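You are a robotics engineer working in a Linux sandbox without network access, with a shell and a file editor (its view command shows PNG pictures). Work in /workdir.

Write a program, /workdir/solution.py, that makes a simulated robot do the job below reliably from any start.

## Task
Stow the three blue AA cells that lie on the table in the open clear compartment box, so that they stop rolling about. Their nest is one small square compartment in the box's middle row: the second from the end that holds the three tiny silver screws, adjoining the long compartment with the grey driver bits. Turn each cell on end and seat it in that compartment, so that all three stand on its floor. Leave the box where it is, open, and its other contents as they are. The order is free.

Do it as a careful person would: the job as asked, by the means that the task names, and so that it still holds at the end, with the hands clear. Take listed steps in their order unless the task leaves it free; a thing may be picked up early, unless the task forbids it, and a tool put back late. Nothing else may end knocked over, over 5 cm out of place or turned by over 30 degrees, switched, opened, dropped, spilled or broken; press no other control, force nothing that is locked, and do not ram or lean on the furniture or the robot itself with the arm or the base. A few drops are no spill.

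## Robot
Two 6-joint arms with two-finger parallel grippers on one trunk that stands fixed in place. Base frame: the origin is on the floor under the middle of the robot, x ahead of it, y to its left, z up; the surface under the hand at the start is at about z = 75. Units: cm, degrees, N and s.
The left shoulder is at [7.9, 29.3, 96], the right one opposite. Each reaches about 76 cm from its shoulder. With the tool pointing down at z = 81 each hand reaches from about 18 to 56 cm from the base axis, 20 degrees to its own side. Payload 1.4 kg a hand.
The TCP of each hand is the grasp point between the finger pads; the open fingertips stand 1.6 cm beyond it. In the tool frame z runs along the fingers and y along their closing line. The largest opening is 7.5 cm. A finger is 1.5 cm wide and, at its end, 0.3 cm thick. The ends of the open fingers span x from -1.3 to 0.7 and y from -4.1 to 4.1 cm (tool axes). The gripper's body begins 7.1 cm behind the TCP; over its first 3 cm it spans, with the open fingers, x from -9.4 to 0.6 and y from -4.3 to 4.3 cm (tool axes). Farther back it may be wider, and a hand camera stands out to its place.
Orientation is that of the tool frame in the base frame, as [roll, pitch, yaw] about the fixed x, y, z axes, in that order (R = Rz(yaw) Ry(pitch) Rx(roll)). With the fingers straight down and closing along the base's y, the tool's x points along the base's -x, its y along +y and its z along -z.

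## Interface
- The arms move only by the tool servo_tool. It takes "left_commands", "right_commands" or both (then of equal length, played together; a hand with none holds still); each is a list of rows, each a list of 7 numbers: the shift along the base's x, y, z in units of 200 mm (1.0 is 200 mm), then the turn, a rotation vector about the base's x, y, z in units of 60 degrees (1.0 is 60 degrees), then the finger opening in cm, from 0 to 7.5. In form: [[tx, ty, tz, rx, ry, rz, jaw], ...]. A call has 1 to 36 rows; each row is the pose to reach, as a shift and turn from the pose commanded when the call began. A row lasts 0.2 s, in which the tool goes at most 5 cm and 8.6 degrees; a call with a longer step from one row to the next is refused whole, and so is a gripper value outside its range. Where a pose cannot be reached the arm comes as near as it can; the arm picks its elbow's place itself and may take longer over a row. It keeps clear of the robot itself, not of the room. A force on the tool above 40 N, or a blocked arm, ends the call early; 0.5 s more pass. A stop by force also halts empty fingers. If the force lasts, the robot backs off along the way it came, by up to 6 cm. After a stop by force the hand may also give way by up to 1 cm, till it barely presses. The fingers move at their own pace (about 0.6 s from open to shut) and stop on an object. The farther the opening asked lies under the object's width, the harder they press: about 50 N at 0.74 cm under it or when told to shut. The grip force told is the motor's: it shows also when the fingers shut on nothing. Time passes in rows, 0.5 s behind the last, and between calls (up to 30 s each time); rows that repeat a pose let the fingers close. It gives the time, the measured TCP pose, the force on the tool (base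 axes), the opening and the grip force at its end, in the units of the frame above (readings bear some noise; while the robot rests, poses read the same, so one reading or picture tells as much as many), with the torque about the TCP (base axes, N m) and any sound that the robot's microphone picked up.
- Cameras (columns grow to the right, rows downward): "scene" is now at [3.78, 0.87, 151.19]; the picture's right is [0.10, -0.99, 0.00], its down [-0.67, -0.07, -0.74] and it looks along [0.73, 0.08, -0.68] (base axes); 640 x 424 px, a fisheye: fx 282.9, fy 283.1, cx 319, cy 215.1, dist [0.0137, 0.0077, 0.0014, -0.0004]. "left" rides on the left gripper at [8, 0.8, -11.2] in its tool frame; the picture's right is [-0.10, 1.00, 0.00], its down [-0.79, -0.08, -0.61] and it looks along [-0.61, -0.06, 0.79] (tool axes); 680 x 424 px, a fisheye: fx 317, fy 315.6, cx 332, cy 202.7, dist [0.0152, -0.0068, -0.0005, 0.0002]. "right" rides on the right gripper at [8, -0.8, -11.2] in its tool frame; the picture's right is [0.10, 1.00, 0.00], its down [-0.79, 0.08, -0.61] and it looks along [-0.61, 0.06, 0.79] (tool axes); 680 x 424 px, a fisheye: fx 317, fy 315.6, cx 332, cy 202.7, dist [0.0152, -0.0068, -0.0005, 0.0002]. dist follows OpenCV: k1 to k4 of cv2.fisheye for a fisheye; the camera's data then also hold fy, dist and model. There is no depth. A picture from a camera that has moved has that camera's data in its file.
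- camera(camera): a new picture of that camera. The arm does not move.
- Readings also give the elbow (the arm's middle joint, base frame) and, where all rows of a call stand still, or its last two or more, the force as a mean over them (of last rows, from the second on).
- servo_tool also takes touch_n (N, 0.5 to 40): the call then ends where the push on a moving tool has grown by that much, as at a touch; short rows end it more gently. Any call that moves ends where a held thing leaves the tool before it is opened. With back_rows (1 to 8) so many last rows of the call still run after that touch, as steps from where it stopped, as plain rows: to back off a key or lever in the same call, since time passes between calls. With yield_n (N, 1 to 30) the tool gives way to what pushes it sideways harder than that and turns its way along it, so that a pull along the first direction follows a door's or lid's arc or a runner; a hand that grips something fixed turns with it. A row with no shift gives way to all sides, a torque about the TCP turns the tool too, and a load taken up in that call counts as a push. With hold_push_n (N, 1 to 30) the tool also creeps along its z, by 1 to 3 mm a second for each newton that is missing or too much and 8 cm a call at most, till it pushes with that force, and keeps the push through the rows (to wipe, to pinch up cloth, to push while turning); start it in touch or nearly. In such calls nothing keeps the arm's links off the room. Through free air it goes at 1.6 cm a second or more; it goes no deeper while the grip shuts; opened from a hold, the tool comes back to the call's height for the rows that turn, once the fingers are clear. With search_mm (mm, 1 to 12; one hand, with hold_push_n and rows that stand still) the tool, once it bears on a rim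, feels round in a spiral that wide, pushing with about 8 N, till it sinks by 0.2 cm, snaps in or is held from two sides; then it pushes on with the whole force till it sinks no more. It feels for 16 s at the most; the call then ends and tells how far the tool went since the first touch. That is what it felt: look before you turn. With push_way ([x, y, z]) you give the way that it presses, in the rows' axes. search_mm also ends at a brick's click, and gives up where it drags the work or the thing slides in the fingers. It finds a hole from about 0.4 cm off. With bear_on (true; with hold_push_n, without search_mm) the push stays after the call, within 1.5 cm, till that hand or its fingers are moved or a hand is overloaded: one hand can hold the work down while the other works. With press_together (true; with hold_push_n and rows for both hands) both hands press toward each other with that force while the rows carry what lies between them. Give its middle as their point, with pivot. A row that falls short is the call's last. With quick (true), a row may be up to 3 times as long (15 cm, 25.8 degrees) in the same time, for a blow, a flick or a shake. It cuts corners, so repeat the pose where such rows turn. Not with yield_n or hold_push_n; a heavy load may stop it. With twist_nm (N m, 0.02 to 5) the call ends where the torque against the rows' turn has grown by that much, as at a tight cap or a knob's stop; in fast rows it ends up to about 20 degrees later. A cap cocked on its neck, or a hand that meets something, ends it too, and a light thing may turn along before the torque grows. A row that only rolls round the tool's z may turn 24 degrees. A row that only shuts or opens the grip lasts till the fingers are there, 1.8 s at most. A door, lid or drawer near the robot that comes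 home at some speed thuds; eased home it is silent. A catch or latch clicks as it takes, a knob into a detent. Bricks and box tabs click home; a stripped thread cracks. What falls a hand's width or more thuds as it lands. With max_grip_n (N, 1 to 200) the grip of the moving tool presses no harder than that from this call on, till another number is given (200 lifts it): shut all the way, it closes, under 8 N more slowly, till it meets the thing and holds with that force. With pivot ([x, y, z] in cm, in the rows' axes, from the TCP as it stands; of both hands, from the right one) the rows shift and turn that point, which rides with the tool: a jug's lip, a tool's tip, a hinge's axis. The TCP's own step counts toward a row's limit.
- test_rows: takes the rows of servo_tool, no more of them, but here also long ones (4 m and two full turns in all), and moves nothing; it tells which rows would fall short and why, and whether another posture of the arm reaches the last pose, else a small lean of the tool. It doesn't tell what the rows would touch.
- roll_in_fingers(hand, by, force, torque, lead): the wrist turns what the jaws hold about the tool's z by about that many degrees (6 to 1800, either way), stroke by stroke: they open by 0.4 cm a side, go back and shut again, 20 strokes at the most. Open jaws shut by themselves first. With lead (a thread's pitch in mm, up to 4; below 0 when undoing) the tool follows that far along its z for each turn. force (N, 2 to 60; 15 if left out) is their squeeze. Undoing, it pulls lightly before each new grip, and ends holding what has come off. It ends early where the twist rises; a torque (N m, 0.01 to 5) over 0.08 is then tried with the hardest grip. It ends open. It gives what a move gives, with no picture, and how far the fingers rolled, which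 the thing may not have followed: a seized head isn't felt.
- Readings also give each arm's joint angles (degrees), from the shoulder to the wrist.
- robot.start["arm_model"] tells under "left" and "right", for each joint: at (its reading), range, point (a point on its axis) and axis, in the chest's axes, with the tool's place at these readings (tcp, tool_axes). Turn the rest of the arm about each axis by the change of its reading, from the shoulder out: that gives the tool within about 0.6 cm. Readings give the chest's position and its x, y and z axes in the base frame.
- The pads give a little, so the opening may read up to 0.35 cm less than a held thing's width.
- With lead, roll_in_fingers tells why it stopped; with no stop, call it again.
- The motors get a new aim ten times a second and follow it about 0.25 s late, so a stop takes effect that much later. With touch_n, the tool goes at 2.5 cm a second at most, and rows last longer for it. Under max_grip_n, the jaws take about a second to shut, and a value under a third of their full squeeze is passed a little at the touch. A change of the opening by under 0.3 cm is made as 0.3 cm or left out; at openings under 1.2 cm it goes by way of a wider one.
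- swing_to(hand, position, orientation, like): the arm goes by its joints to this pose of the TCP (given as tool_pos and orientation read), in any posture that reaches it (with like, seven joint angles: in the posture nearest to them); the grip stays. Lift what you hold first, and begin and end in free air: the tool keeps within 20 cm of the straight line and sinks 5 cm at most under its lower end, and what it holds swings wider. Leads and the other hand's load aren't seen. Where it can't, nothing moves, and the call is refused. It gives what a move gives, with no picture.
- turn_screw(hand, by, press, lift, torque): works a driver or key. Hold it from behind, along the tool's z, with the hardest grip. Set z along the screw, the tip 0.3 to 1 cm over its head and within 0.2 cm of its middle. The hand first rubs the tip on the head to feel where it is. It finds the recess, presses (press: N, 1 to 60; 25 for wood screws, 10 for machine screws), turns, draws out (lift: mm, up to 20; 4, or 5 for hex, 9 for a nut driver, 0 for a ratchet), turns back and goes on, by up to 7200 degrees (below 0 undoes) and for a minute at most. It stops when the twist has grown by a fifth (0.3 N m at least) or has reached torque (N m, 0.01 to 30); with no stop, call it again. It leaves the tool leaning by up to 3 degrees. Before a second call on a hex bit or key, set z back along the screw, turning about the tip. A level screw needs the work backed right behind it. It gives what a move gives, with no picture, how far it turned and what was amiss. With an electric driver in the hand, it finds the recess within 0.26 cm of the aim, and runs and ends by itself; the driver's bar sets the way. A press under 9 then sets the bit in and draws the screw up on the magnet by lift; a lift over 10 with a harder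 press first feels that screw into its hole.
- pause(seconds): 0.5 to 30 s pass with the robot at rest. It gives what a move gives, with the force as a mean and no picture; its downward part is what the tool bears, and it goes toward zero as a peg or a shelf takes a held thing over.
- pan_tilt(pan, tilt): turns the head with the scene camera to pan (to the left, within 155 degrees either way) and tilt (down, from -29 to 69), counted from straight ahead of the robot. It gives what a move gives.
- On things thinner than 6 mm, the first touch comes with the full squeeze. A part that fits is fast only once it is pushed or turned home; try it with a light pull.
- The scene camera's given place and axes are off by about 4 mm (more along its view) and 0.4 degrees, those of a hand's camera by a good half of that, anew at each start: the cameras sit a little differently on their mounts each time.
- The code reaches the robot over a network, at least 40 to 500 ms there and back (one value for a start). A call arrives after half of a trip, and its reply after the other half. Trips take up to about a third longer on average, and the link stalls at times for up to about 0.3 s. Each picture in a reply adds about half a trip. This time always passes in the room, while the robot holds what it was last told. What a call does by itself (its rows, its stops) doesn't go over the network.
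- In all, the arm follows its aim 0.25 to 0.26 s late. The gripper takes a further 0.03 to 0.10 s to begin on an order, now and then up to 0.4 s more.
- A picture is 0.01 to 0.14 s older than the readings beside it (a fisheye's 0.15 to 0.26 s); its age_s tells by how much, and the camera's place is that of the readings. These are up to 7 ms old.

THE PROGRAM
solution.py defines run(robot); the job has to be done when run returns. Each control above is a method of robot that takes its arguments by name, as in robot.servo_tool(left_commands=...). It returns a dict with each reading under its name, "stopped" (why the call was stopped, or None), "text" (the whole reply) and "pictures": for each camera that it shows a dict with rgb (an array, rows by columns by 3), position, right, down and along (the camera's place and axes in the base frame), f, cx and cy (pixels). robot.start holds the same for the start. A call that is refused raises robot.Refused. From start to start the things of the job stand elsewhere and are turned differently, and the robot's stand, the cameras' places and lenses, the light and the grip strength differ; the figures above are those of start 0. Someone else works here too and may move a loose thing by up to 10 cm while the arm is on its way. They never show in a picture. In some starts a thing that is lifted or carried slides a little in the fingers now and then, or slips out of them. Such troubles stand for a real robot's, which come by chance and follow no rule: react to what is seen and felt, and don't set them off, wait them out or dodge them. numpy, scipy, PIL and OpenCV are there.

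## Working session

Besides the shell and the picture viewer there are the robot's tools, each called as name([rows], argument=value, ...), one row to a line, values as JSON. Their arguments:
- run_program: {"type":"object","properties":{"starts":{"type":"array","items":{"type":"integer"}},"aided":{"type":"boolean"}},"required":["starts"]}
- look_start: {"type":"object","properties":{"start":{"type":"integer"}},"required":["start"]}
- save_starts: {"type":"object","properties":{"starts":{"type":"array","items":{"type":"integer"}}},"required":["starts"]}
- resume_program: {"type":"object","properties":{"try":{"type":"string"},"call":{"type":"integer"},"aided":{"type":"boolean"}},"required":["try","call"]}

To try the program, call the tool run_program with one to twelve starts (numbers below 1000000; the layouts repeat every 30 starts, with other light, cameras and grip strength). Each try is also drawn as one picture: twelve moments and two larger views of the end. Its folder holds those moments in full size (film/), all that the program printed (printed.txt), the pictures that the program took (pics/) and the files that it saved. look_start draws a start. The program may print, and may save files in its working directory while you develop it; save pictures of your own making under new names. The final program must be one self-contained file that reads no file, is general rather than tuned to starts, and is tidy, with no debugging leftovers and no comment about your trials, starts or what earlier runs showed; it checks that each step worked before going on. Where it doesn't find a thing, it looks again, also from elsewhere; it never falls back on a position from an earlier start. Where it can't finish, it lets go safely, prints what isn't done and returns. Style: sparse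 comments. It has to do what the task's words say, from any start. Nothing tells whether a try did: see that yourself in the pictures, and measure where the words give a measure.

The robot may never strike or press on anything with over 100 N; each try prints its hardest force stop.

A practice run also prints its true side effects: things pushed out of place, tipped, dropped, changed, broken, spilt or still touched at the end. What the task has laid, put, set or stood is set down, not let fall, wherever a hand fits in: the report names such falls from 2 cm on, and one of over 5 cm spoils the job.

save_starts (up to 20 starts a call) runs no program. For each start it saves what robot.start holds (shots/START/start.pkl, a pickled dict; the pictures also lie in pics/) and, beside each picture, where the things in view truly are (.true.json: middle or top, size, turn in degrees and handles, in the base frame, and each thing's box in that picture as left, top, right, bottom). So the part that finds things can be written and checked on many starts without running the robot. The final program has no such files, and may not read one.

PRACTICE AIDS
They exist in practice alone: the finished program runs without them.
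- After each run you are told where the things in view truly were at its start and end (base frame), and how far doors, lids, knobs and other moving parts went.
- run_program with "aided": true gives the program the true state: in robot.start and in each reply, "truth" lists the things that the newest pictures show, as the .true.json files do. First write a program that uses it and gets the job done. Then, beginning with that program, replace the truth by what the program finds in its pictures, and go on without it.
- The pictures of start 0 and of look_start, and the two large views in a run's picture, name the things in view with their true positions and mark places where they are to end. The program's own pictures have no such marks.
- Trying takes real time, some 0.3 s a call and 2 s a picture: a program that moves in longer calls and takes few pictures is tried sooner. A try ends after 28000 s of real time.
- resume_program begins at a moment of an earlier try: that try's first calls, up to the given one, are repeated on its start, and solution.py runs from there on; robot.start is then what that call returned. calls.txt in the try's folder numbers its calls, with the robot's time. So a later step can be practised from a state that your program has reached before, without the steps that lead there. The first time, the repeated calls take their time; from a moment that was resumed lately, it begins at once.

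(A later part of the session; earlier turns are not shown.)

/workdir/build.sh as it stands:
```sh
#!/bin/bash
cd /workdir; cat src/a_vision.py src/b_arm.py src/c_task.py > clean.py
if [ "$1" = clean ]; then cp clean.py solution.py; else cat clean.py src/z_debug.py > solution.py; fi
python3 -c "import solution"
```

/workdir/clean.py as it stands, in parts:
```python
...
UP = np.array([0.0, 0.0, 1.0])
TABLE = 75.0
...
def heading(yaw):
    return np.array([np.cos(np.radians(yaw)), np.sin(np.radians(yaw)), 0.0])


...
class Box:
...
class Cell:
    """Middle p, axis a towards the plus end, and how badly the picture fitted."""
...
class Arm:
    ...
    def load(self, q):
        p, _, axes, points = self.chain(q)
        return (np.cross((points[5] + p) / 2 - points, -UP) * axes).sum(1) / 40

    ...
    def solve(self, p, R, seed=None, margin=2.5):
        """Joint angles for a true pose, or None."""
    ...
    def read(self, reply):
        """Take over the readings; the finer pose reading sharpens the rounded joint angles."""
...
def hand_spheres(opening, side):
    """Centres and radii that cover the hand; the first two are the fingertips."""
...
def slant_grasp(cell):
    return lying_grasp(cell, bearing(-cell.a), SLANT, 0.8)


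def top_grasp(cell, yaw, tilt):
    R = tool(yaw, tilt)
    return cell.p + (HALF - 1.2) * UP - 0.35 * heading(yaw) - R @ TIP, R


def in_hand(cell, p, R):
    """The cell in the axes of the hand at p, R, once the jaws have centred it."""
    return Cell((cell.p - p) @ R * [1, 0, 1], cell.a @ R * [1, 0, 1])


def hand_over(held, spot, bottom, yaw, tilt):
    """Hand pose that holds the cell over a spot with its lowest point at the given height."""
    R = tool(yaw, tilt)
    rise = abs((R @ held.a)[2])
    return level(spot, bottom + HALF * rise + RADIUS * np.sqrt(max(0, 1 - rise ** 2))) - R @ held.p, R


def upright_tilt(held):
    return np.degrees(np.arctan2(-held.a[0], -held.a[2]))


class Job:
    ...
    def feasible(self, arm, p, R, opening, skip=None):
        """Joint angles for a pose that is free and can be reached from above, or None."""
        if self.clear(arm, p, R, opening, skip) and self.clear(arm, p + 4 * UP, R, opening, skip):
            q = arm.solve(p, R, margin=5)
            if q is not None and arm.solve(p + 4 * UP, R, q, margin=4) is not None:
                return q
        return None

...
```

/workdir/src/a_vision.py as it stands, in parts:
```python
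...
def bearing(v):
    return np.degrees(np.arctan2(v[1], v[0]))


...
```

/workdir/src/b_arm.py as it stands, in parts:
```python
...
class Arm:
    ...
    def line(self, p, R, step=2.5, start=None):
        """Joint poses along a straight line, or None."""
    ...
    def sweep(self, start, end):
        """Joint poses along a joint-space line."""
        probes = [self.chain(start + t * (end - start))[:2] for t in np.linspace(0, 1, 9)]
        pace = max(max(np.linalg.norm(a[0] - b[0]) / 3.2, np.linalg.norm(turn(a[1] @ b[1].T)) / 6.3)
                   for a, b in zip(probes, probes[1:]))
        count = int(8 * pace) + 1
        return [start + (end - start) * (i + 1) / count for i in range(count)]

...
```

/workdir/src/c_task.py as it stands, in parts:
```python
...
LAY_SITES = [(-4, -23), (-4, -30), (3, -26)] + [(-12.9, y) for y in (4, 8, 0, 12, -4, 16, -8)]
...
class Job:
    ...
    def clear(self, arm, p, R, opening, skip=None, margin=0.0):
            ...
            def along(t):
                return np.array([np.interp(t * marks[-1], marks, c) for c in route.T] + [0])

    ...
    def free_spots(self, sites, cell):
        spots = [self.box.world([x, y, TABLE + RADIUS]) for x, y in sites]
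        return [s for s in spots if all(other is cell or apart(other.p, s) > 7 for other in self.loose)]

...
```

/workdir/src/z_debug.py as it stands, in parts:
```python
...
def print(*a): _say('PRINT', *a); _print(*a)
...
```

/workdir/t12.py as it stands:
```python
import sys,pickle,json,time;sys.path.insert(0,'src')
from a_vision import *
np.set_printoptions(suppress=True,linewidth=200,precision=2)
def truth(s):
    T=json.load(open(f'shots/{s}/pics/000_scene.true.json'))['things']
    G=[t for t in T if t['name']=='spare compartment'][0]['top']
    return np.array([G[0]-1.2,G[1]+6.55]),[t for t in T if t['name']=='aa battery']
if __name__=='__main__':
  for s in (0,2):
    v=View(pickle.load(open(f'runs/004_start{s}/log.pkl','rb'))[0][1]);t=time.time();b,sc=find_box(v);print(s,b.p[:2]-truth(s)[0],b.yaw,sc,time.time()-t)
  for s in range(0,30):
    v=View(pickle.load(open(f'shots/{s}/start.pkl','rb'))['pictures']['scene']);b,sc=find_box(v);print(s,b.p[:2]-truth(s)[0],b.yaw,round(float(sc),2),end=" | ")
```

```bash
cd /workdir; cat src/c_task.py; cat src/z_debug.py; cat t16.py
```

```text
class Replan(Exception):
    """The cell is not as it was thought to be."""


SLANT = 43
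# Where the cells are to stand in the nest, and the hand's yaw for each.
SLOTS = (((-1.0, -1.0), 0), ((1.0, -1.0), 0), ((0.0, 1.0), 80))
LAY_SITES = [(-4, -23), (-4, -30), (3, -26)] + [(-12.9, y) for y in (4, 8, 0, 12, -4, 16, -8)]
STAND_SITES = [(-4, -21), (-4, -28), (2, -22), (-8, -35), (3, -30)]
CALIBRATION_VIEWS = ((0, 10), (50, 0), (-50, 0), (-30, 40), (80, -25), (35, 40), (-80, -30), (0, -15))


def hand_spheres(opening, side):
    """Centres and radii that cover the hand; the first two are the fingertips."""
    w = opening / 2
    pairs = [(0.1, w + 0.15, 1.2, 0.4), (0.4, w + 0.4, -1.2, 0.4), (-2.6, w + 0.4, -1.2, 0.4), (0, w + 1.2, -4, 0.7),
             (-5, w + 1.2, -4, 0.6), (0, max(w + 2.3, 3.8), -7, 0.8), (-9, 3.9, -7.4, 0.5), (-4.5, max(w + 2.3, 3.8), -7.5, 0.8)]
    return np.array([(x, s * y, z, r) for x, y, z, r in pairs for s in (1, -1)] +
                    [(8.5, 0.8 * side, -11.9, 2.5), (4, 0, -12, 2), (-4.4, 0, -14, 4), (-4.4, 0, -19, 4.5)])


def attitude(R):
    """Yaw and tilt of hand axes."""
    yaw = bearing(R[:, 1]) - 90
    return yaw, np.degrees(np.arctan2(R[:, 2] @ heading(yaw), -R[2, 2]))


def lying_grasp(cell, yaw, tilt, station=0.0):
    """Hand pose that pinches a lying cell this far from its middle, the fingertips almost on the table."""
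    R, along = tool(yaw, tilt), heading(yaw)
    return cell.p + station * cell.a - 0.8 * (1 - tilt / 45) * along - (RADIUS - 0.1) * UP - R @ TIP, R


def slant_grasp(cell):
    return lying_grasp(cell, bearing(-cell.a), SLANT, 0.8)


def top_grasp(cell, yaw, tilt):
    R = tool(yaw, tilt)
    return cell.p + (HALF - 1.2) * UP - 0.35 * heading(yaw) - R @ TIP, R


def in_hand(cell, p, R):
    """The cell in the axes of the hand at p, R, once the jaws have centred it."""
    return Cell((cell.p - p) @ R * [1, 0, 1], cell.a @ R * [1, 0, 1])


def hand_over(held, spot, bottom, yaw, tilt):
    """Hand pose that holds the cell over a spot with its lowest point at the given height."""
    R = tool(yaw, tilt)
    rise = abs((R @ held.a)[2])
    return level(spot, bottom + HALF * rise + RADIUS * np.sqrt(max(0, 1 - rise ** 2))) - R @ held.p, R


def upright_tilt(held):
    return np.degrees(np.arctan2(-held.a[0], -held.a[2]))


class Job:
    def __init__(self, robot):
        self.robot, self.left, self.right = robot, Arm(robot, 'left'), Arm(robot, 'right')
        self.box, self.loose, self.seated, self.parked, self.surveys = None, [], [], set(), 0

    # Keeping clear

    def clear(self, arm, p, R, opening, skip=None, margin=0.0):
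        spheres = hand_spheres(opening, arm.side)
        at, r = spheres[:, :3] @ R.T + p, spheres[:, 3] + margin
        under = at[:, 2] - r
        floor = np.where(self.box.local(at)[:, 0] > 12, TABLE + 3, TABLE + 0.8)
        floor[:6] = TABLE - 1
        floor = np.where(self.box.gap(at) < r + 0.6, RIM + 0.5, floor)
        floor = np.where(at[:, 0] - r < 17, 91, floor)
        spines = [cell.spine() for cell in self.loose + self.seated if cell is not skip]
        return (under > floor).all() and all(
            (np.linalg.norm(at[:, None] - spine, axis=2) > r[:, None] + RADIUS + 0.4).all() for spine in spines)

    def feasible(self, arm, p, R, opening, skip=None):
        """Joint angles for a pose that is free and can be reached from above, or None."""
        if self.clear(arm, p, R, opening, skip) and self.clear(arm, p + 4 * UP, R, opening, skip):
            q = arm.solve(p, R, margin=5)
            if q is not None and arm.solve(p + 4 * UP, R, q, margin=4) is not None:
                return q
        return None

    def travel(self, arm, p, R, opening):
        """Bring an empty hand to a pose by way of free air."""
        self.park(self.left if arm is self.right else self.right)
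        goal, (p0, R0) = arm.solve(p, R), arm.pose()
        if goal is None:
            raise Trouble(f'{arm.name} arm cannot reach {np.round(p, 1)}')
        for height in (0, 82, 86, 90, 95):
            ends = []
            for q, at, axes in ((arm.q, p0, R0), (goal, p, R)):
                lift, inwards = max(0, height - at[2]), unit(level(arm.shoulder - at, 0))
                lines = (arm.line(at + lift * (UP + k * inwards), axes, start=q) for k in (0, 0.4, 1))
                ends.append([q] + (next(filter(None, lines), []) if lift else []))
            middle = arm.sweep(ends[0][-1], ends[1][-1])
            if all(self.clear(arm, *arm.pose(q), WIDE, margin=1.0) and arm.pose(q)[0][2] > TABLE + 4 for q in middle):
                break
        self.parked.discard(arm)
        arm.jaw = opening
        arm.follow(ends[0][1:] + middle + ends[1][::-1][1:], rest=1)

    def park(self, arm):
        if arm not in self.parked:
            p = arm.pose()[0]
            if p[2] < 88:
                arm.rise(89 - p[2], 2.5)
            q = arm.solve(np.array([27, 42 * arm.side, 97.0]), tool(0, 0))
            arm.jaw = WIDE
            arm.follow(arm.sweep(arm.q, q))
            arm.swing(q)
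            self.parked.add(arm)

    def carry_path(self, arm, held, start, spot, yaw, tilt, skip):
        """Joint poses that take a held cell low round the box to a spot, or None."""
        p0, R0 = arm.pose(start)
        source, (yaw0, tilt0) = p0 + R0 @ held.p, attitude(R0)
        twists = [wrap(y - bearing(at - arm.shoulder)) for y, at in ((yaw0, source), (yaw, spot))]
        corners = self.box.world([(-12.9, 17, 0), (-12.9, -17, 0)])
        room = min(3.3, self.box.gap(source), self.box.gap(spot)) - 0.2
        for via in ([], [0], [1], [0, 1], [1, 0]):
            route = np.array([source, *corners[via], spot])[:, :2]
            marks = np.r_[0, np.cumsum(np.linalg.norm(np.diff(route, axis=0), axis=1) + 1e-3)]

            def along(t):
                return np.array([np.interp(t * marks[-1], marks, c) for c in route.T] + [0])

            if all(self.box.gap(along(t)) > room for t in np.linspace(0, 1, 40)):
                break
        count = int(marks[-1] / 2 + max(abs(twists[1] - twists[0]), abs(tilt - tilt0)) / 5) + 2
        for bottom in (TABLE + 2.1, TABLE + 4.6):
            for going, turning in (((0, 1), (0, 1)), ((0, 0.6), (0.5, 1)), ((0.5, 1), (0, 0.6))):
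                q, path = start, []
                for t in np.linspace(0, 1, count):
                    at, k = along(np.interp(t, going, (0, 1))), np.interp(t, turning, (0, 1))
                    p, R = hand_over(held, at, bottom, bearing(at - arm.shoulder) + np.interp(k, (0, 1), twists),
                                     tilt0 + k * (tilt - tilt0))
                    new = arm.solve(p, R, q, margin=1) if self.clear(arm, p, R, 1.5, skip) else None
                    if new is None:
                        break
                    q, path = new, path + (arm.sweep(q, new) if path else arm.line(p, R, 0.8, q) or [new])
                else:
                    return path
        return None

    # Looking

    def survey(self):
        """Find the box and the loose cells with the head camera, turning it differently each time."""
        self.park(self.left)
        self.park(self.right)
        pan, tilt = ((0, 60), (0, 52), (25, 56), (-25, 56))[self.surveys % 4]
        self.surveys += 1
        self.robot.pan_tilt(pan=pan, tilt=tilt)
        self.robot.pause(seconds=0.5)
        view = View(self.robot.camera(camera='scene')['pictures']['scene'])
        box, score = find_box(view)
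        if score > 0.45 and (self.box is None or apart(box.p, self.box.p) > 2 or abs(box.yaw - self.box.yaw) > 6):
            self.box, self.left.fixes, self.right.fixes = box, [], []
        if self.box is None:
            raise Trouble('the box was not found')
        self.loose = []
        for blob in blue_blobs(view, 90):
            spot = view.ground(blob, TABLE + RADIUS).mean(0)
            if self.box.gap(spot) > 0 and self.box.local(spot)[0] < 26 and spot[0] > 18 and min(
                    apart(spot, arm.shoulder) for arm in (self.left, self.right)) < 70:
                self.loose.append(Cell(spot, heading(0), misfit=None))
        self.loose.sort(key=lambda cell: apart(cell.p, self.box.world([-12, -20, 0])))

    def calibrate(self, arm):
        """Look at the box from several postures and fit the arm's errors."""
        views = []
        for twist, tilt in CALIBRATION_VIEWS[:8 if arm is self.right else 5]:
            target = self.box.world([-2, 4 * arm.side, RIM])
            outwards = unit(level(target - arm.shoulder, 0))
            R = tool(bearing(outwards) + twist * arm.side, tilt)
            for back in range(0, 22, 3):
                p = target - back * outwards - R @ (arm.mount + 24 * np.array([-0.36, 0, 0.93]))
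                if arm.solve(p, R, margin=6) is not None and self.clear(arm, p, R, WIDE, margin=2.5):
                    self.travel(arm, p, R, WIDE)
                    views.append(arm.look())
                    arm.note_fingertips(views[-1])
                    break
        for cm, degrees in ((1.0, 3), (0.3, 0.6)):
            arm.fixes = [fix for fix in (arm.sight(view, self.box, cm, degrees) for view in views) if fix[4] > 6.5]
            arm.calibrate()
        arm.fixes = [fix for fix in arm.fixes if np.linalg.norm(fix[1] - arm.camera_pose(fix[0])[0]) < 0.6]
        if len(arm.fixes) < max(3, 0.6 * len(views)):
            arm.fixes, arm.error, self.box = [], ERROR_MEAN.copy(), self.box
            raise Trouble(f'the {arm.name} camera does not make out the box')

    def ready(self, arm):
        if not arm.fixes:
            self.calibrate(arm)

    def observe(self, arm, cell):
        """Update a loose cell from a hand picture. Returns how far off it was."""
        view = arm.look()
        others = [other for other in self.loose + self.seated if other is not cell]
        spots = [(view.ground(blob, TABLE + 1).mean(0), blob) for blob in blue_blobs(view, np.linalg.norm(view.p - cell.p))]
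        for spot, blob in sorted(spots, key=lambda s: apart(s[0], cell.p)):
            if apart(spot, cell.p) > 14 or any(apart(spot, other.p) < min(3, apart(spot, cell.p)) for other in others):
                continue
            found = read_cell(view, blob)
            if found.misfit < 0.3 and self.box.gap(found.p) > 0:
                break
        else:
            raise Trouble('the cell is not where it was')
        off = apart(found.p, cell.p) + 6 * np.linalg.norm(np.cross(found.a, cell.a))
        if cell.misfit is not None and off < 3.5 and found.lean > 45:
            evidence = found.evidence + np.sign(found.a @ cell.a) * cell.evidence
            if evidence < 0:
                found.p, found.a = found.p + sum(BLUE) * found.a, -found.a
            found.evidence = abs(evidence)
        off += 10 * (found.a @ cell.a < 0)
        cell.p, cell.a, cell.misfit, cell.evidence = found.p, found.a, found.misfit, found.evidence
        return off

    def inspect(self, cell):
        """Look at a cell from above until its plus end is clear."""
        arm = self.right if self.box.local(cell.p)[1] < 0 else self.left
        self.ready(arm)
        for twist in (0, 45, -45):
            yaw = bearing(cell.p - arm.shoulder) + twist
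            for tilt in range(-10, 50, 10):
                R = tool(yaw, tilt)
                p = cell.p - R @ (arm.mount + 21 * np.array([-0.38, 0, 0.925]))
                if arm.solve(p, R, margin=4) is not None and self.clear(arm, p, R, WIDE, margin=0.5):
                    self.travel(arm, p, R, WIDE)
                    moved = np.array(cell.p)
                    self.observe(arm, cell)
                    if apart(moved, cell.p) < 4 and (cell.lean < 45 or cell.evidence > 0.9):
                        return
                    break
        if cell.misfit is None:
            raise Trouble('a cell is out of reach')

    def fix_on_box(self, arm):
        """A picture from which the camera's pose is known against the box."""
        view = arm.look()
        for cm, degrees in ((0.25, 0.5), (0.7, 1.0)):
            fix = arm.sight(view, self.box, cm, degrees)
            if fix[4] > 6.5:
                arm.fixes.append(fix)
                arm.calibrate(trust_last=True)
                view.p, view.R = arm.camera_pose(view.q)
                return view
        raise Trouble('the box is not where it was')

    def watch(self, arm, view, held=None):
        """Refit the seated cells and the held one in a picture. Returns the held cell."""
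        p, R = arm.pose(view.q)
        seated = list(self.seated)

        def build(x):
            cells = []
            for cell, (dx, dy, ax, ay) in zip(seated, x[:4 * len(seated)].reshape(-1, 4)):
                axis = unit(np.array([ax, ay, 1]))
                cells.append(Cell(level(cell.foot + [dx, dy, 0], FLOOR) + HALF * axis, axis))
            if held:
                cells.append(Cell(p + R @ (held.p + x[-4:-1]), R @ rot([0, x[-1], 0]) @ held.a))
            return cells[::-1]

        spread = [0.15, 0.15, 0.02, 0.02] * len(seated) + ([0.15, 0.1, 0.4, 4] if held else [])
        cells = fit_cells(view, build, np.array(spread))[::-1]
        if held:
            return Cell((cells[-1].p - p) @ R, cells[-1].a @ R, cells[-1].misfit)
        self.seated = cells

    # Handling

    def take(self, arm, cell, grasp, hover):
        """Grip a cell in the pose that grasp gives for it. Returns it in the hand's axes."""
        for _ in range(4):
            p, R = grasp(cell)
            if np.linalg.norm(arm.pose()[0] - p - hover * UP) > 4 or np.linalg.norm(turn(arm.pose()[1] @ R.T)) > 30:
                self.travel(arm, p + hover * UP, R, 3.6)
            else:
                arm.jaw = 3.6
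                arm.move(p + hover * UP, R, step=1.0)
            off = self.observe(arm, cell)
            if off > 3.5:
                raise Replan
            if off < 1.0:
                break
        p, R = grasp(cell)
        arm.move(p + 0.6 * hover * UP, R, step=0.6, within=0.25)
        arm.move(p, R, step=0.5, within=0.15)
        held = in_hand(cell, *arm.pose())
        arm.grip(0)
        if not arm.holding():
            raise Trouble('the jaws missed the cell')
        return held

    def set_down(self, arm, cell, held, spot, yaw, tilt):
        """Carry the held cell to a spot on the table and let go of it there."""
        path = self.carry_path(arm, held, arm.q, spot, yaw, tilt, cell)
        if path is None:
            raise Trouble('no way to carry the cell')
        arm.follow(path)
        if not arm.holding():
            raise Trouble('the cell slipped out')
        arm.touch_down(*hand_over(held, spot, TABLE, yaw, tilt))
        p, R = arm.pose()
        arm.grip(4.5)
        arm.rise(4.5)
        cell.p, cell.a = p + R @ held.p, R @ held.a

    def free_spots(self, sites, cell):
        spots = [self.box.world([x, y, TABLE + RADIUS]) for x, y in sites]
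        return [s for s in spots if all(other is cell or apart(other.p, s) > 7 for other in self.loose)]

    def plan_stand(self, cell):
        """Spot, yaw and tilt at which the right hand can stand this lying cell, or None."""
        arm, (p, R) = self.right, slant_grasp(cell)
        q = self.feasible(arm, p, R, 3.6, cell)
        if q is not None:
            held = in_hand(cell, p, R)
            for spot in self.free_spots(STAND_SITES, cell):
                for yaw in self.box.yaw + np.array([-20, -45, -70, 0]):
                    goal = spot, yaw, upright_tilt(held)
                    if (self.feasible(arm, *hand_over(held, spot, TABLE, *goal[1:]), 4.5, cell) is not None
                            and self.carry_path(arm, held, q, *goal, cell)):
                        return goal
        return None

    def stand(self, cell, plan):
        self.ready(self.right)
        held = self.take(self.right, cell, slant_grasp, 3.5)
        self.set_down(self.right, cell, held, *plan)
        cell.p, cell.a = level(cell.p, TABLE + HALF), UP

    def bring_round(self, cell):
        """Lay the cell where and how the right hand can take it aslant."""
        targets, home = [], (cell.p, cell.a)
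        for spot in self.free_spots(LAY_SITES, cell):
            for yaw in self.box.yaw + np.array([45, 60, 30, 75, 15, 90, 0, -30]):
                cell.p, cell.a = spot, -heading(yaw)
                if self.feasible(self.right, *slant_grasp(cell), 3.6, cell) is not None:
                    targets.append((spot, yaw))
        cell.p, cell.a = home
        for tilt in (0, 10, 20, 30, 40):
            for arm in (self.right, self.left):
                for flip in (0, 180):
                    def grasp(c):
                        return lying_grasp(c, bearing(-c.a) + flip, tilt)

                    q = self.feasible(arm, *grasp(cell), 3.6, cell)
                    held = in_hand(cell, *grasp(cell))
                    for spot, yaw in targets if q is not None else []:
                        if (self.feasible(arm, *hand_over(held, spot, TABLE, yaw + flip, tilt), 4.5, cell) is not None
                                and self.carry_path(arm, held, q, spot, yaw + flip, tilt, cell)):
                            self.ready(arm)
                            self.set_down(arm, cell, self.take(arm, cell, grasp, 3.5), spot, yaw + flip, tilt)
                            cell.p = level(cell.p, TABLE + RADIUS)
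                            return
        raise Trouble('no hand can bring the cell round')

    def plan_seat(self):
        """Entry point, final place, yaw and tilt that leave most room for the next cell and the fingers."""
        axis = np.arange(-1.1, 1.11, 0.05)
        grid = np.stack(np.meshgrid(axis, axis), -1).reshape(-1, 2)
        others = [self.box.local(cell.p)[:2] - NEST for cell in self.seated]
        room = np.min([(NEST_HALF - np.abs(grid)).min(1) - RADIUS] +
                      [np.linalg.norm(grid - other, axis=1) - 2 * RADIUS for other in others], axis=0)
        slot, wish = SLOTS[len(others)]
        options = []
        for yaw in range(-30, 101, 10):
            fingers = np.full(len(grid), 9.0)
            for other in others:
                ahead, aside = (other - grid) @ heading(yaw)[:2], np.abs((other - grid) @ heading(yaw + 90)[:2])
                fingers = np.minimum(fingers, np.hypot(np.maximum(np.abs(ahead - 1) - 1.85, 0),
                                                       np.maximum(np.abs(aside - 1.15) - 0.45, 0)) - RADIUS)
            value = 10 * np.minimum(np.minimum(room, fingers - 0.15), 0.33) - np.linalg.norm(grid - slot, axis=1)
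            options += [(value.max() - abs(yaw - wish) / 100 - (tilt - 20) / 40, value.argmax(), yaw, tilt) for tilt in (20, 28)]
        for _, best, yaw, tilt in sorted(options, reverse=True):
            entry = (np.minimum(room, 0.65) - 0.1 * np.linalg.norm(grid - grid[best], axis=1)).argmax()
            entry, place = (self.box.world([*(NEST + grid[i]), FLOOR + HALF]) for i in (entry, best))
            p, R = top_grasp(Cell(place), yaw + self.box.yaw, tilt)
            if all(self.right.solve(p + z * UP, R, margin=4) is not None for z in (0, 6)):
                return entry, place, yaw + self.box.yaw, tilt
        raise Trouble('the compartment is out of reach')

    def seat(self, cell):
        arm = self.right
        self.ready(arm)
        entry, place, yaw, tilt = self.plan_seat()
        held = self.take(arm, cell, lambda c: top_grasp(c, yaw, tilt), 2.8)
        above = FLOOR + 2 * HALF + 0.7 if self.seated else RIM + 0.9

        def pose(spot, bottom):
            return hand_over(held, spot, bottom, yaw, upright_tilt(held))

        arm.move(*pose(cell.p, RIM + 0.9), step=1.0)
        held = self.watch(arm, arm.look(), held)
        arm.move(*pose(entry, above), step=1.5, within=0.3)
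        for bottom in (above, above, above, RIM - 1.7):
            arm.move(*pose(entry, bottom), step=0.5, within=0.1)
            view = self.fix_on_box(arm)
            if bottom == above:
                held = self.watch(arm, view, held)
        arm.move(*pose(place, RIM - 2.2), step=0.3, within=0.08)
        self.fix_on_box(arm)
        arm.touch_down(*pose(place, FLOOR))
        p, R = arm.pose()
        arm.grip(2.0)
        self.loose.remove(cell)
        self.seated.append(Cell(level(p + R @ held.p, FLOOR + HALF)))
        arm.rise(2.2, 0.4)
        arm.jaw = WIDE
        arm.rise(3)
        self.watch(arm, self.fix_on_box(arm))

    def advance(self, cell):
        if cell.misfit is None:
            self.inspect(cell)
        if cell.lean < 45:
            return self.seat(cell)
        plan = self.plan_stand(cell)
        return self.stand(cell, plan) if plan else self.bring_round(cell)

    def let_go(self):
        for arm in (self.left, self.right):
            if arm not in self.parked:
                arm.grip(4.5)
                self.park(arm)

    def work(self):
        troubles = 0
        while len(self.seated) < 3 and troubles < 2:
            try:
                if not self.loose:
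                    self.survey()
                    if not self.loose:
                        raise Trouble('no loose cell is in sight')
                self.advance(self.loose[0])
            except Replan:
                troubles += 0.25
            except Trouble as trouble:
                print('trouble:', trouble)
                troubles += 1
                self.let_go()
                self.loose = []


def run(robot):
    job = Job(robot)
    job.work()
    job.let_go()


# ---------------- debug harness ----------------
import pickle as _pk, traceback as _tb, time as _tm
_L = {'log': [], 'txt': [], 'truth': None, 'n': 0, 't': 0, 'calls': []}
np.set_printoptions(suppress=True, precision=2, linewidth=200)
def _say(*a): _L['txt'].append('[%d %.0fs] ' % (_L['n'], _L['t']) + ' '.join(str(x) for x in a))
class _Rb:
    def __init__(s, r): s._r = r; s.start = r.start; s.Refused = r.Refused; s._tr(r.start)
    def _tr(s, rep):
        t = rep.get('truth')
        if t:
            t = t['things'] if isinstance(t, dict) else t
            _L['truth'] = [x for x in t if x['name'] in ('aa battery', 'compartment box')]
    def __getattr__(s, n):
        f = getattr(s._r, n)
        def g(**k):
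            rep = f(**k); _L['n'] += 1; _L['t'] = rep.get('time_s', _L['t']); s._tr(rep)
            if n == 'camera':
                pic = dict(rep['pictures'][k['camera']]); pic['rgb'] = cv2.imencode('.png', pic['rgb'])[1]
                _L['log'].append({'n': _L['n'], 'cam': k['camera'], 'pic': pic, 'truth': _L['truth']})
            elif rep.get('stopped') or 'reach' in rep.get('text', '') or 'sound' in rep.get('text', '').lower():
                _say('REPLY', rep.get('stopped'), [l for l in rep['text'].split('\n') if 'reach' in l or 'sound' in l.lower()])
            return rep
        return g
def _off():
    b = [t for t in _L['truth'] or [] if t['name'] == 'compartment box']
    if b: _L['off'] = np.array(b[0]['centre']) * [1, 1, 0], b[0]['yaw'] - 90
    return _L.get('off')
def _true(p):
    o = _off(); job = _L['job']
    if not o: return ''
    fr = Box(o[0][0], o[0][1], o[1]); T = [t for t in _L['truth'] if t['name'] == 'aa battery']
    if not T: return ''
    w = fr.world(job.box.local(p)); t = min(T, key=lambda t: np.linalg.norm(w - t['centre']))
    return 'err %s yaw %s tilt %s' % (w - t['centre'], t['yaw'], t['tilt'])
def _wrap(cls, name, after=None, before=None):
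    f = getattr(cls, name)
    def g(s, *a, **k):
        if before: before(s, *a)
        r = f(s, *a, **k)
        if after: after(s, r, *a)
        return r
    setattr(cls, name, g)
def _desc(c): return 'loc %s yaw %.0f lean %.0f mis %.2f ev %.1f' % (_L['job'].box.local(c.p), bearing(-c.a), c.lean, c.misfit or 0, c.evidence)
def _mark(s, view): _L['log'][-1].update(p=view.p, R=view.R, tool=s.pose(view.q), box=_L['job'].box.__dict__, q=view.q)
_wrap(Arm, 'look', lambda s, r: _mark(s, r))
_wrap(Arm, 'send', lambda s, r, c: _L['calls'].append((_L['n'], s.name, len(c), s.command.copy(), s.motor.copy(), s.pose(), s.opening)))
_wrap(Arm, 'grip', lambda s, r, o: _say('grip', o, s.opening, 'tip', _L['job'].box.local(s.pose()[0] + s.pose()[1] @ TIP)))
_wrap(Arm, 'touch_down', lambda s, r, p, R: _say('down', s.pose()[0] - p, turn(s.pose()[1] @ R.T)))
_wrap(Job, 'survey', lambda s, r: _say('survey', s.box.p, s.box.yaw, [s.box.local(c.p)[:2] for c in s.loose]))
_wrap(Job, 'calibrate', lambda s, r, arm: _say('cal', arm.name, np.array([f[4] for f in arm.fixes]).round(), arm.mount_shift, len(arm.tips)))
def _obs(s, r, arm, c): _say('obs', arm.name[0], 'off %.1f' % r, _desc(c), _true(c.p)); _L['log'][-1]['cells'] = [(c.p, c.a)]
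_wrap(Job, 'observe', _obs)
def _fix(s, r, arm): _say('fix %.0f' % arm.fixes[-1][4], r.p - _L['log'][-1]['p'], turn(r.R @ _L['log'][-1]['R'].T)); _mark(arm, r)
_wrap(Job, 'fix_on_box', _fix)
def _watch(s, r, arm, view, held=None):
    p, R = arm.pose(view.q)
    if held:
        c = Cell(p + R @ r.p, R @ r.a, r.misfit); _say('held', r.p, 'd', r.p - held.p, 'tilt %.1f' % upright_tilt(r), _desc(c), _true(c.p))
    else:
        for c in s.seated: _say('seated', s.box.local(c.p)[:2] - NEST, 'lean %.1f mis %.2f' % (c.lean, c.misfit), _true(c.p))
    _L['log'][-1]['cells'] = [(c.p, c.a) for c in s.seated + ([c] if held else [])]
_wrap(Job, 'watch', _watch)
_wrap(Job, 'set_down', before=lambda s, arm, c, h, spot, yaw, tilt: _say('carry', arm.name[0], s.box.local(spot), 'yaw %.0f tilt %.0f' % (yaw, tilt), 'held', h.p))
_wrap(Job, 'plan_seat', lambda s, r: _say('plan', s.box.local(r[0])[:2] - NEST, s.box.local(r[1])[:2] - NEST, r[2:]))
_wrap(Job, '__init__', lambda s, r, rb: _L.update(job=s))
_run, _print = run, print
def print(*a): _say('PRINT', *a); _print(*a)
def run(robot):
    t0 = _tm.process_time()
    try: _run(_Rb(robot))
    except Exception: _say(_tb.format_exc()); _print(_tb.format_exc()[-600:])
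    _say('end cpu %.0f' % (_tm.process_time() - t0))
    open('dbg.txt', 'w').write('\n'.join(_L['txt']) + '\n'); _pk.dump({k: _L[k] for k in ('log', 'calls')}, open('log.pkl', 'wb'))
# offline planning test on all layouts
import pickle,time,sys
exec(open('clean.py').read())
from t12 import truth
np.set_printoptions(suppress=True,linewidth=200,precision=1)
class Rb: pass
for s in range(30):
    rb=Rb();rb.start=pickle.load(open(f'shots/{s}/start.pkl','rb'));B,T=truth(s);job=Job(rb);job.box=Box(*B,0)
    job.loose=sorted([Cell(t['centre'],-heading(t['yaw'])) for t in T],key=lambda cell: apart(cell.p, job.box.world([-12, -20, 0])))
    job.ready=lambda a:0;out=[];t=time.time()
    job.take=lambda arm,c,g,h:(out.append('%s t%.0f'%(arm.name[0],attitude(g(c)[1])[1])),in_hand(c,*g(c)))[1]
    def sd(arm,c,held,spot,yaw,tilt):
        p,R=hand_over(held,spot,TABLE,yaw,tilt);c.p,c.a=p+R@held.p,R@held.a;out.append('>%s%.0f'%(job.box.local(spot)[:2].round().astype(int),yaw))
    job.set_down=sd
    while job.loose:
        c=job.loose[0]
        try:
            for k in range(4):
                if c.lean<45: break
                job.advance(c)
            e,p,yaw,tilt=job.plan_seat();ok=job.feasible(job.right,*top_grasp(c,yaw,tilt),3.6,c) is not None
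            out.append('seat %d/%d%s |'%(yaw,tilt,'' if ok else ' BAD'));job.seated.append(Cell(p))
        except Trouble as e: out.append('FAIL '+str(e)+' |')
        job.loose.pop(0)
    print(s,'%.0fs'%(time.time()-t),' '.join(out))
```

```bash
cd /workdir; cat > t17.py <<'EOF'
import pickle,time,sys
exec(open('clean.py').read())
np.set_printoptions(suppress=True,linewidth=200,precision=1)
class Rb: pass
rb=Rb();rb.start=pickle.load(open(f'shots/0/start.pkl','rb'));job=Job(rb);arm=job.right
job.box=Box(46.8,50,0)
c=Cell([40,-30,75.71],-heading(30));held=in_hand(c,*slant_grasp(c));print(held.p,held.a,upright_tilt(held))
p,R=hand_over(held,[40,-30,0],TABLE,0,upright_tilt(held));print(p);S=hand_spheres(4.5,-1);print((S[:,:3]@R.T+p)[:,2]-S[:,3]-75, (S[:,:3]@R.T+p)[:,0]-40)
for y in (-16,-20,-24,-28,-32,-36,-40,-44):
  for x in (27,31,35,39,43,47):
    s=''
    for yaw in range(-180,180,10):
        p,R=hand_over(held,[x,y,0],TABLE,yaw,upright_tilt(held))
        q=arm.solve(p,R,margin=5)
        s+='.' if q is None else ('#' if arm.solve(p+4*UP,R,q,margin=4) is not None else '+')
        if yaw in(-100,-10,80):s+='|'
    print(x,y,s)
EOF
python3 t17.py
```

```text
[-0.4 -0.   1.7] [ 0.7 -0.  -0.7] -47.0
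[ 41. -30.  79.]
[ 2.8  2.8  4.7  4.7  2.5  2.5  6.   6.   2.5  2.5  8.   8.   2.   2.   5.   5.  15.8 13.1  6.3  9.2] [ 0.   0.   1.6  1.6  3.6  3.6  3.9  3.9  7.3  7.3  6.1  6.1 12.5 12.5  9.5  9.5  3.9  7.  14.2 17.9]
27 -16 .......##|#########|+......+#|#########
31 -16 ........#|#######+.|........+|########.
35 -16 ........#|######...|.........|########.
39 -16 ........#|#####....|.........|.######..
43 -16 ........#|####.....|.........|.#####...
47 -16 ........#|###......|.........|..####...
27 -20 .......##|#########|++...+###|########.
31 -20 .......##|#######+.|.......+#|########.
35 -20 .......##|#####+...|........#|#######..
39 -20 .......##|####+....|.........|######...
43 -20 .......##|###+.....|.........|+#####...
47 -20 .......##|###......|.........|.#####...
27 -24 ......###|#########|++++#####|#######..
31 -24 ......###|######+..|.....+###|#######..
35 -24 ......###|#####....|.......##|######...
39 -24 ......###|####.....|........#|######...
43 -24 ......###|###......|.........|#####....
47 -24 .......##|##.......|.........|#####....
27 -28 .....####|#########|++#######|######...
31 -28 .....####|######+..|....+####|######...
35 -28 .....####|####+....|......+##|######...
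39 -28 .....####|###+.....|.......##|#####....
43 -28 ......###|##+......|........#|#####....
47 -28 ......###|##.......|.........|#####....
27 -32 ....#####|########+|+########|#####....
31 -32 ....#####|#####+...|...+#####|#####....
35 -32 ....#####|###+.....|.....+###|#####....
39 -32 .....####|###......|......+##|#####....
43 -32 .....####|##.......|.......+#|####.....
47 -32 .....####|#........|........#|####.....
27 -36 ...######|######+++|+########|####.....
31 -36 ...######|####+....|...+#####|####.....
35 -36 ....#####|###......|.....####|####.....
39 -36 ....#####|##.......|......###|####.....
43 -36 .....####|#........|.......##|####.....
47 -36 .....####|#........|........#|###......
27 -40 ..#######|####+...+|+########|###......
31 -40 ..#######|##+......|..+######|###......
35 -40 ...######|##.......|....+####|###......
39 -40 ....#####|#........|.....+###|###......
43 -40 ....#####|+........|......+##|###......
47 -40 ....#####|.........|.......##|###......
27 -44 .########|##+......|+########|###......
31 -44 ..#######|#+.......|..+######|##.......
35 -44 ..#######|#........|....#####|##.......
39 -44 ...######|.........|.....####|##.......
43 -44 ....#####|.........|......###|##.......
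47 -44 ....####.|.........|.......##|##.......
```

```bash
cd /workdir; cat > t18.py <<'EOF'
import pickle,time,sys
exec(open('clean.py').read())
np.set_printoptions(suppress=True,linewidth=200,precision=1)
class Rb: pass
rb=Rb();rb.start=pickle.load(open(f'shots/0/start.pkl','rb'));job=Job(rb);arm=job.right
job.box=Box(46.8,80,0)
print('slant pick / top t20')
for y in (16,10,4,-2,-8,-20,-26,-32,-38,-44):
  for x in (29,34,39,44,49):
    s=''
    for kind in (0,1):
      for yaw in range(-180,180,10):
        c=Cell([x,y,75.71],-heading(yaw))
        p,R=slant_grasp(c) if kind==0 else top_grasp(Cell([x,y,77.5]),yaw,20)
        q=arm.solve(p,R,margin=5)
        s+='.' if q is None else ('#' if job.feasible(arm,p,R,3.6) is not None else '+')
        if yaw in(-100,-10,80):s+='|'
      s+='     '
    print('%3d %3d'%(x,y),s)
EOF
python3 t18.py
```

```text
slant pick / top t20
 29  16 .........|.......++|++++++###|#######..     .........|......+++|++++#####|#######+.     
 34  16 .........|.......++|+++######|#####....     .........|........+|#########|####+....     
 39  16 .........|........#|#########|####.....     .........|.........|...++++++|.........     
 44  16 .........|........+|#########|###......     .........|.........|.........|.........     
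 49  16 .........|.........|+########|#........     .........|.........|.........|.........     
 29  10 .........|......+++|++++++###|#######..     .........|.....++++|++++#####|########.     
 34  10 .........|.....+#++|+++######|######+..     .........|....#####|#########|########.     
 39  10 .........|......###|#########|#####....     .........|.....+###|#########|#####+...     
 44  10 .........|......+##|#########|####.....     .........|.........|+########|++.......     
 49  10 .........|.......##|#########|##.......     .........|.........|.........|.........     
 29   4 .........|......+++|++++++###|#######..     .........|....#++++|++++#####|########.     
 34   4 .........|.....##++|+++######|######...     .........|....#####|#########|#######..     
 39   4 .........|....#####|#########|######...     .........|...######|#########|#######..     
 44   4 .........|.....####|#########|####+....     .........|...+#####|#########|#####+...     
 49   4 .........|......###|#########|###......     .........|.......++|#########|+........     
 29  -2 .........|.....++++|++++++###|######...     .........|....#++++|++++#####|#######..     
 34  -2 .........|.....##++|+++######|#####....     .........|...######|#########|#######..     
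 39  -2 .........|....#####|#########|#####....     .........|...######|#########|######...     
 44  -2 .........|....#####|#########|#####....     .........|..#######|#########|######...     
 49  -2 .........|....#####|#########|####.....     .........|...+#####|#########|####+....     
 29  -8 .........|.....++++|++++++###|#####....     .........|...##++++|++++#####|#######..     
 34  -8 .........|....###++|+++######|#####....     .........|..#######|#########|######...     
 39  -8 .........|...######|#########|####.....     .........|..#######|#########|######...     
 44  -8 .........|...######|#########|####.....     .........|..#######|#########|#####....     
 49  -8 .........|...######|#########|####.....     .........|.########|#########|#####....     
 29 -20 .........|...#+++++|.....+###|##.......     .........|.####++++|++++#####|#####....     
 34 -20 .........|...####++|+++######|##.......     .........|.########|#########|####.....     
 39 -20 .........|..#######|#########|##.......     .........|#########|#########|####.....     
 44 -20 .........|..#######|#########|##.......     .........|#########|#########|####.....     
 49 -20 .........|.########|#########|##.......     .........|#########|#########|####.....     
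 29 -26 .........|..##+++..|.....+###|#........     .........|#####++++|++++#####|###......     
 34 -26 .........|.######++|+++######|#........     ........#|#########|#########|###......     
 39 -26 .........|.########|#########|#........     ........#|#########|#########|###......     
 44 -26 .........|.########|#########|#........     ........#|#########|#########|###......     
 49 -26 .........|.########|#########|##.......     ........#|#########|#########|###......     
 29 -32 .........|.###++...|...+++##.|.........     .......##|#####++++|++++#####|##.......     
 34 -32 .........|#######++|+++######|.........     .......##|#########|#########|##.......     
 39 -32 .........|#########|#########|.........     .......##|#########|#########|##.......     
 44 -32 .........|#########|#########|#........     .......##|#########|#########|##.......     
 49 -32 .........|#########|#########|#........     .......##|#########|#########|##.......     
 29 -38 ........#|####+....|.+++++#..|.........     ......###|#####++++|++++#####|.........     
 34 -38 ........#|#######++|+++#####.|.........     ......###|#########|#########|#........     
 39 -38 ........#|#########|########.|.........     ......###|#########|#########|#........     
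 44 -38 ........#|#########|#########|.........     ......###|#########|#########|#........     
 49 -38 ........#|#########|#########|.........     ......###|#########|#########|#........     
 29 -44 .......##|####++.++|++++++...|.........     .....####|#####++++|++++####.|.........     
 34 -44 .......##|#######++|+++####..|.........     .....####|#########|#########|.........     
 39 -44 .......##|#########|#######..|.........     .....####|#########|#########|.........     
 44 -44 .......##|#########|########.|.........     ......###|#########|#########|.........     
 49 -44 .......##|#########|########.|.........     ......###|#########|#########|#........     
```

```bash
cd /workdir; python3 - <<'EOF'
import re
s=open('src/c_task.py').read()
s=s.replace("STAND_SITES = [(-4, -21), (-4, -28), (2, -22), (-8, -35), (3, -30)]","STAND_SITES = [(-6, -20), (-6, -27), (0, -21), (-11, -23), (-8, -34), (1, -30)]")
old=s[s.index("        count = int(marks[-1] / 2"):s.index("    # Looking")]
new='''        count = int(marks[-1] / 2 + (abs(twists[1] - twists[0]) + abs(tilt - tilt0)) / 6) + 2
        early = 1 if tilt > 0 else 0.7
        tilts = tilt0, min(tilt0, 20), min(tilt0, 20), tilt
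        for bottom in (TABLE + 2.1, TABLE + 4.6):
            for going, turning in (((0, 1), (0, 1)), ((0, 0.6), (0.5, 1)), ((0.5, 1), (0, 0.6))):
                q, path = start, []
                for t in np.linspace(0, 1, count):
                    at = along(np.interp(t / early, going, (0, 1)))
                    p, R = hand_over(held, at, bottom, bearing(at - arm.shoulder) + np.interp(t / early, turning, twists),
                                     np.interp(t, (0, 0.25, 0.65, 1), tilts) if tilt < 0 else tilt)
                    new = arm.solve(p, R, q, margin=1) if self.clear(arm, p, R, 1.5, skip) else None
                    if new is None:
                        break
                    q, path = new, path + (arm.sweep(q, new) if path else arm.line(p, R, 0.8, q) or [new])
                else:
                    return path
        return None

'''
s=s.replace(old,new)
s=s.replace("early = 1 if tilt > 0 else 0.7","early = 0.7 if tilt < 0 else 1")
s=s.replace("for yaw in self.box.yaw + np.array([-20, -45, -70, 0]):","for yaw in (-90, -75, -105, 90, 105):")
old=s[s.index("        targets, home = [], (cell.p, cell.a)"):s.index("        for tilt in (0, 10, 20, 30, 40):")]
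new='''        targets, home = [], (cell.p, cell.a)
        for spot in self.free_spots(LAY_SITES, cell):
            for yaw in (45, 60, 30, 75, 15, 90, 0, 105, -30, -60):
                cell.p, cell.a = spot, -heading(yaw)
                if self.feasible(self.right, *slant_grasp(cell), 3.6, cell) is not None:
                    targets.append((spot, yaw))
        cell.p, cell.a = home
'''
s=s.replace(old,new)
open('src/c_task.py','w').write(s)
EOF
./build.sh; time python3 t16.py
```

```text
0 1s r t43 >[ -6 -20]-90 seat 0/20 | l t0 >[-13  16]45 r t43 >[ -6 -20]-90 seat 0/20 | l t0 >[-13  16]45 r t43 >[ -6 -20]-90 seat 90/20 |
1 1s r t0 >[ -4 -23]45 r t43 >[ -6 -20]-90 seat 0/20 | r t0 >[ -4 -23]240 r t43 >[ -6 -20]-90 seat 0/20 | l t0 >[-13   4]225 r t43 >[ -6 -20]-90 seat 90/20 |
2 1s r t0 >[ -4 -23]45 r t43 >[ -6 -20]-90 seat 0/20 | l t0 >[-13   4]0 r t43 >[ -6 -20]-90 seat 0/20 | l t0 >[-13   4]0 r t43 >[ -6 -20]-90 seat 90/20 |
3 1s r t43 >[ -6 -20]-90 seat 0/20 | r t0 >[ -4 -23]45 r t43 >[ -6 -20]-90 seat 0/20 | l t30 >[-13   0]210 r t43 >[ -6 -20]-90 seat 90/20 |
4 1s r t0 >[ -4 -23]240 r t43 >[ -6 -20]-90 seat 0/20 | r t0 >[ -4 -23]45 r t43 >[ -6 -20]-90 seat 0/20 | l t10 >[-13  16]45 r t43 >[ -6 -20]-90 seat 90/20 |
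5 1s r t43 >[ -6 -20]-90 seat 0/20 | l t30 >[-13   0]210 r t43 >[ -6 -20]-90 seat 0/20 | l t0 >[-13   4]225 r t43 >[ -6 -20]-90 seat 90/20 |
6 1s r t43 >[ -6 -20]-90 seat 0/20 | r t43 >[ -6 -20]-90 seat 0/20 | l t10 >[-13   4]225 r t43 >[ -6 -20]-90 seat 90/20 |
7 1s r t0 >[ -4 -23]255 r t43 >[ -6 -20]-90 seat 0/20 | l t0 >[-13  16]45 r t43 >[ -6 -20]-90 seat 0/20 | l t0 >[-13   4]225 r t43 >[ -6 -20]-90 seat 90/20 |
8 2s r t0 >[ -4 -23]255 r t43 >[ -6 -20]-90 seat 0/20 | l t0 >[-13   4]240 r t43 >[ -6 -27]90 seat 0/20 | l t0 >[-13  16]60 r t43 >[ -6 -27]90 seat 90/20 |
9 1s r t10 >[ -4 -23]255 r t43 >[ -6 -20]-90 seat 0/20 | l t0 >[-13   4]0 r t43 >[ -6 -20]-90 seat 0/20 | r t43 >[ -6 -20]-90 seat 90/20 |
10 2s r t43 >[ -6 -20]-90 seat 0/20 | l t0 >[-13   4]240 r t43 >[ -6 -27]90 seat 0/20 | l t0 >[-13  16]60 r t43 >[ -6 -27]90 seat 90/20 |
11 1s r t0 >[ -4 -23]45 r t43 >[ -6 -20]-90 seat 0/20 | FAIL no hand can bring the cell round | l t10 >[-13   4]15 r t43 >[ -6 -20]-90 seat 0/20 |
12 1s r t0 >[ -4 -23]45 r t43 >[ -6 -20]-90 seat 0/20 | l t0 >[-13   4]225 r t43 >[ -6 -20]-90 seat 0/20 | l t10 >[-13   4]225 r t43 >[ -6 -20]-90 seat 90/20 |
13 1s r t0 >[ -4 -23]255 r t43 >[ -6 -20]-90 seat 0/20 | l t0 >[-13  16]45 r t43 >[ -6 -20]-90 seat 0/20 | l t0 >[-13  16]45 r t43 >[ -6 -20]-90 seat 90/20 |
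14 1s r t0 >[ -4 -23]240 r t43 >[ -6 -20]-90 seat 0/20 | r t43 >[ -6 -20]-90 seat 0/20 | l t0 >[-13  16]45 r t43 >[ -6 -20]-90 seat 90/20 |
15 1s r t0 >[ -4 -23]45 r t43 >[ -6 -20]-90 seat 0/20 | r t0 >[ -4 -23]45 r t43 >[ -6 -20]-90 seat 0/20 | l t0 >[-13   4]225 r t43 >[ -6 -20]-90 seat 90/20 |
16 1s r t43 >[ -6 -20]-90 seat 0/20 | l t0 >[-13  16]45 r t43 >[ -6 -20]-90 seat 0/20 | l t0 >[-13  16]45 r t43 >[ -6 -20]-90 seat 90/20 |
17 2s r t0 >[ -4 -23]45 r t43 >[ -6 -20]-90 seat 0/20 | l t0 >[-13   4]240 r t43 >[ -6 -27]90 seat 0/20 | l t0 >[-13   4]240 r t43 >[ -6 -27]90 seat 90/20 |
18 1s FAIL no hand can bring the cell round | l t0 >[-13   4]0 r t43 >[ -6 -20]-90 seat 0/20 | l t0 >[-13   4]0 r t43 >[ -6 -20]-90 seat 0/20 |
19 1s r t43 >[ -6 -20]-90 seat 0/20 | l t0 >[-13  16]45 r t43 >[ -6 -20]-90 seat 0/20 | l t0 >[-13  16]45 r t43 >[ -6 -20]-90 seat 90/20 |
20 1s r t0 >[ -4 -23]240 r t43 >[ -6 -20]-90 seat 0/20 | l t0 >[-13   4]225 r t43 >[ -6 -20]-90 seat 0/20 | l t0 >[-13   4]225 r t43 >[ -6 -20]-90 seat 90/20 |
21 1s r t0 >[ -4 -23]45 r t43 >[ -6 -20]-90 seat 0/20 | l t0 >[-13   4]225 r t43 >[ -6 -20]-90 seat 0/20 | l t0 >[-13  16]45 r t43 >[ -6 -20]-90 seat 90/20 |
22 2s r t0 >[ -4 -23]255 r t43 >[ -6 -20]-90 seat 0/20 | l t0 >[-13  16]60 r t43 >[ -6 -27]90 seat 0/20 | l t0 >[-13  16]60 r t43 >[ -6 -27]90 seat 90/20 |
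23 2s r t0 >[ -4 -23]255 r t43 >[ -6 -20]-90 seat 0/20 | l t0 >[-13  16]60 r t43 >[ -6 -27]90 seat 0/20 | l t0 >[-13   4]240 r t43 >[ -6 -27]90 seat 90/20 |
24 1s r t43 >[ -6 -20]-90 seat 0/20 | l t0 >[-13  16]60 r t43 >[ -6 -27]90 seat 0/20 | l t0 >[-13   4]240 r t43 >[ -6 -27]90 seat 90/20 |
25 1s r t0 >[ -4 -23]45 r t43 >[ -6 -20]-90 seat 0/20 | r t0 >[ -4 -23]45 r t43 >[ -6 -20]-90 seat 0/20 | l t10 >[-13   4]225 r t43 >[ -6 -20]-90 seat 90/20 |
26 1s r t43 >[ -6 -20]-90 seat 0/20 | l t0 >[-13   4]225 r t43 >[ -6 -20]-90 seat 0/20 | l t0 >[-13  16]45 r t43 >[ -6 -20]-90 seat 90/20 |
27 1s r t43 >[ -6 -20]-90 seat 0/20 | FAIL no hand can bring the cell round | l t0 >[-13   4]0 r t43 >[ -6 -20]-90 seat 0/20 |
28 1s r t0 >[ -4 -23]45 r t43 >[ -6 -20]-90 seat 0/20 | l t0 >[-13   4]0 r t43 >[ -6 -20]-90 seat 0/20 | l t10 >[-13   4]225 r t43 >[ -6 -20]-90 seat 90/20 |
29 1s r t43 >[ -6 -20]-90 seat 0/20 | r t43 >[ -6 -20]-90 seat 0/20 | l t10 >[-13   4]225 r t43 >[ -6 -20]-90 seat 90/20 |
real	0m35.236s
user	0m34.970s
sys	0m0.156s
```

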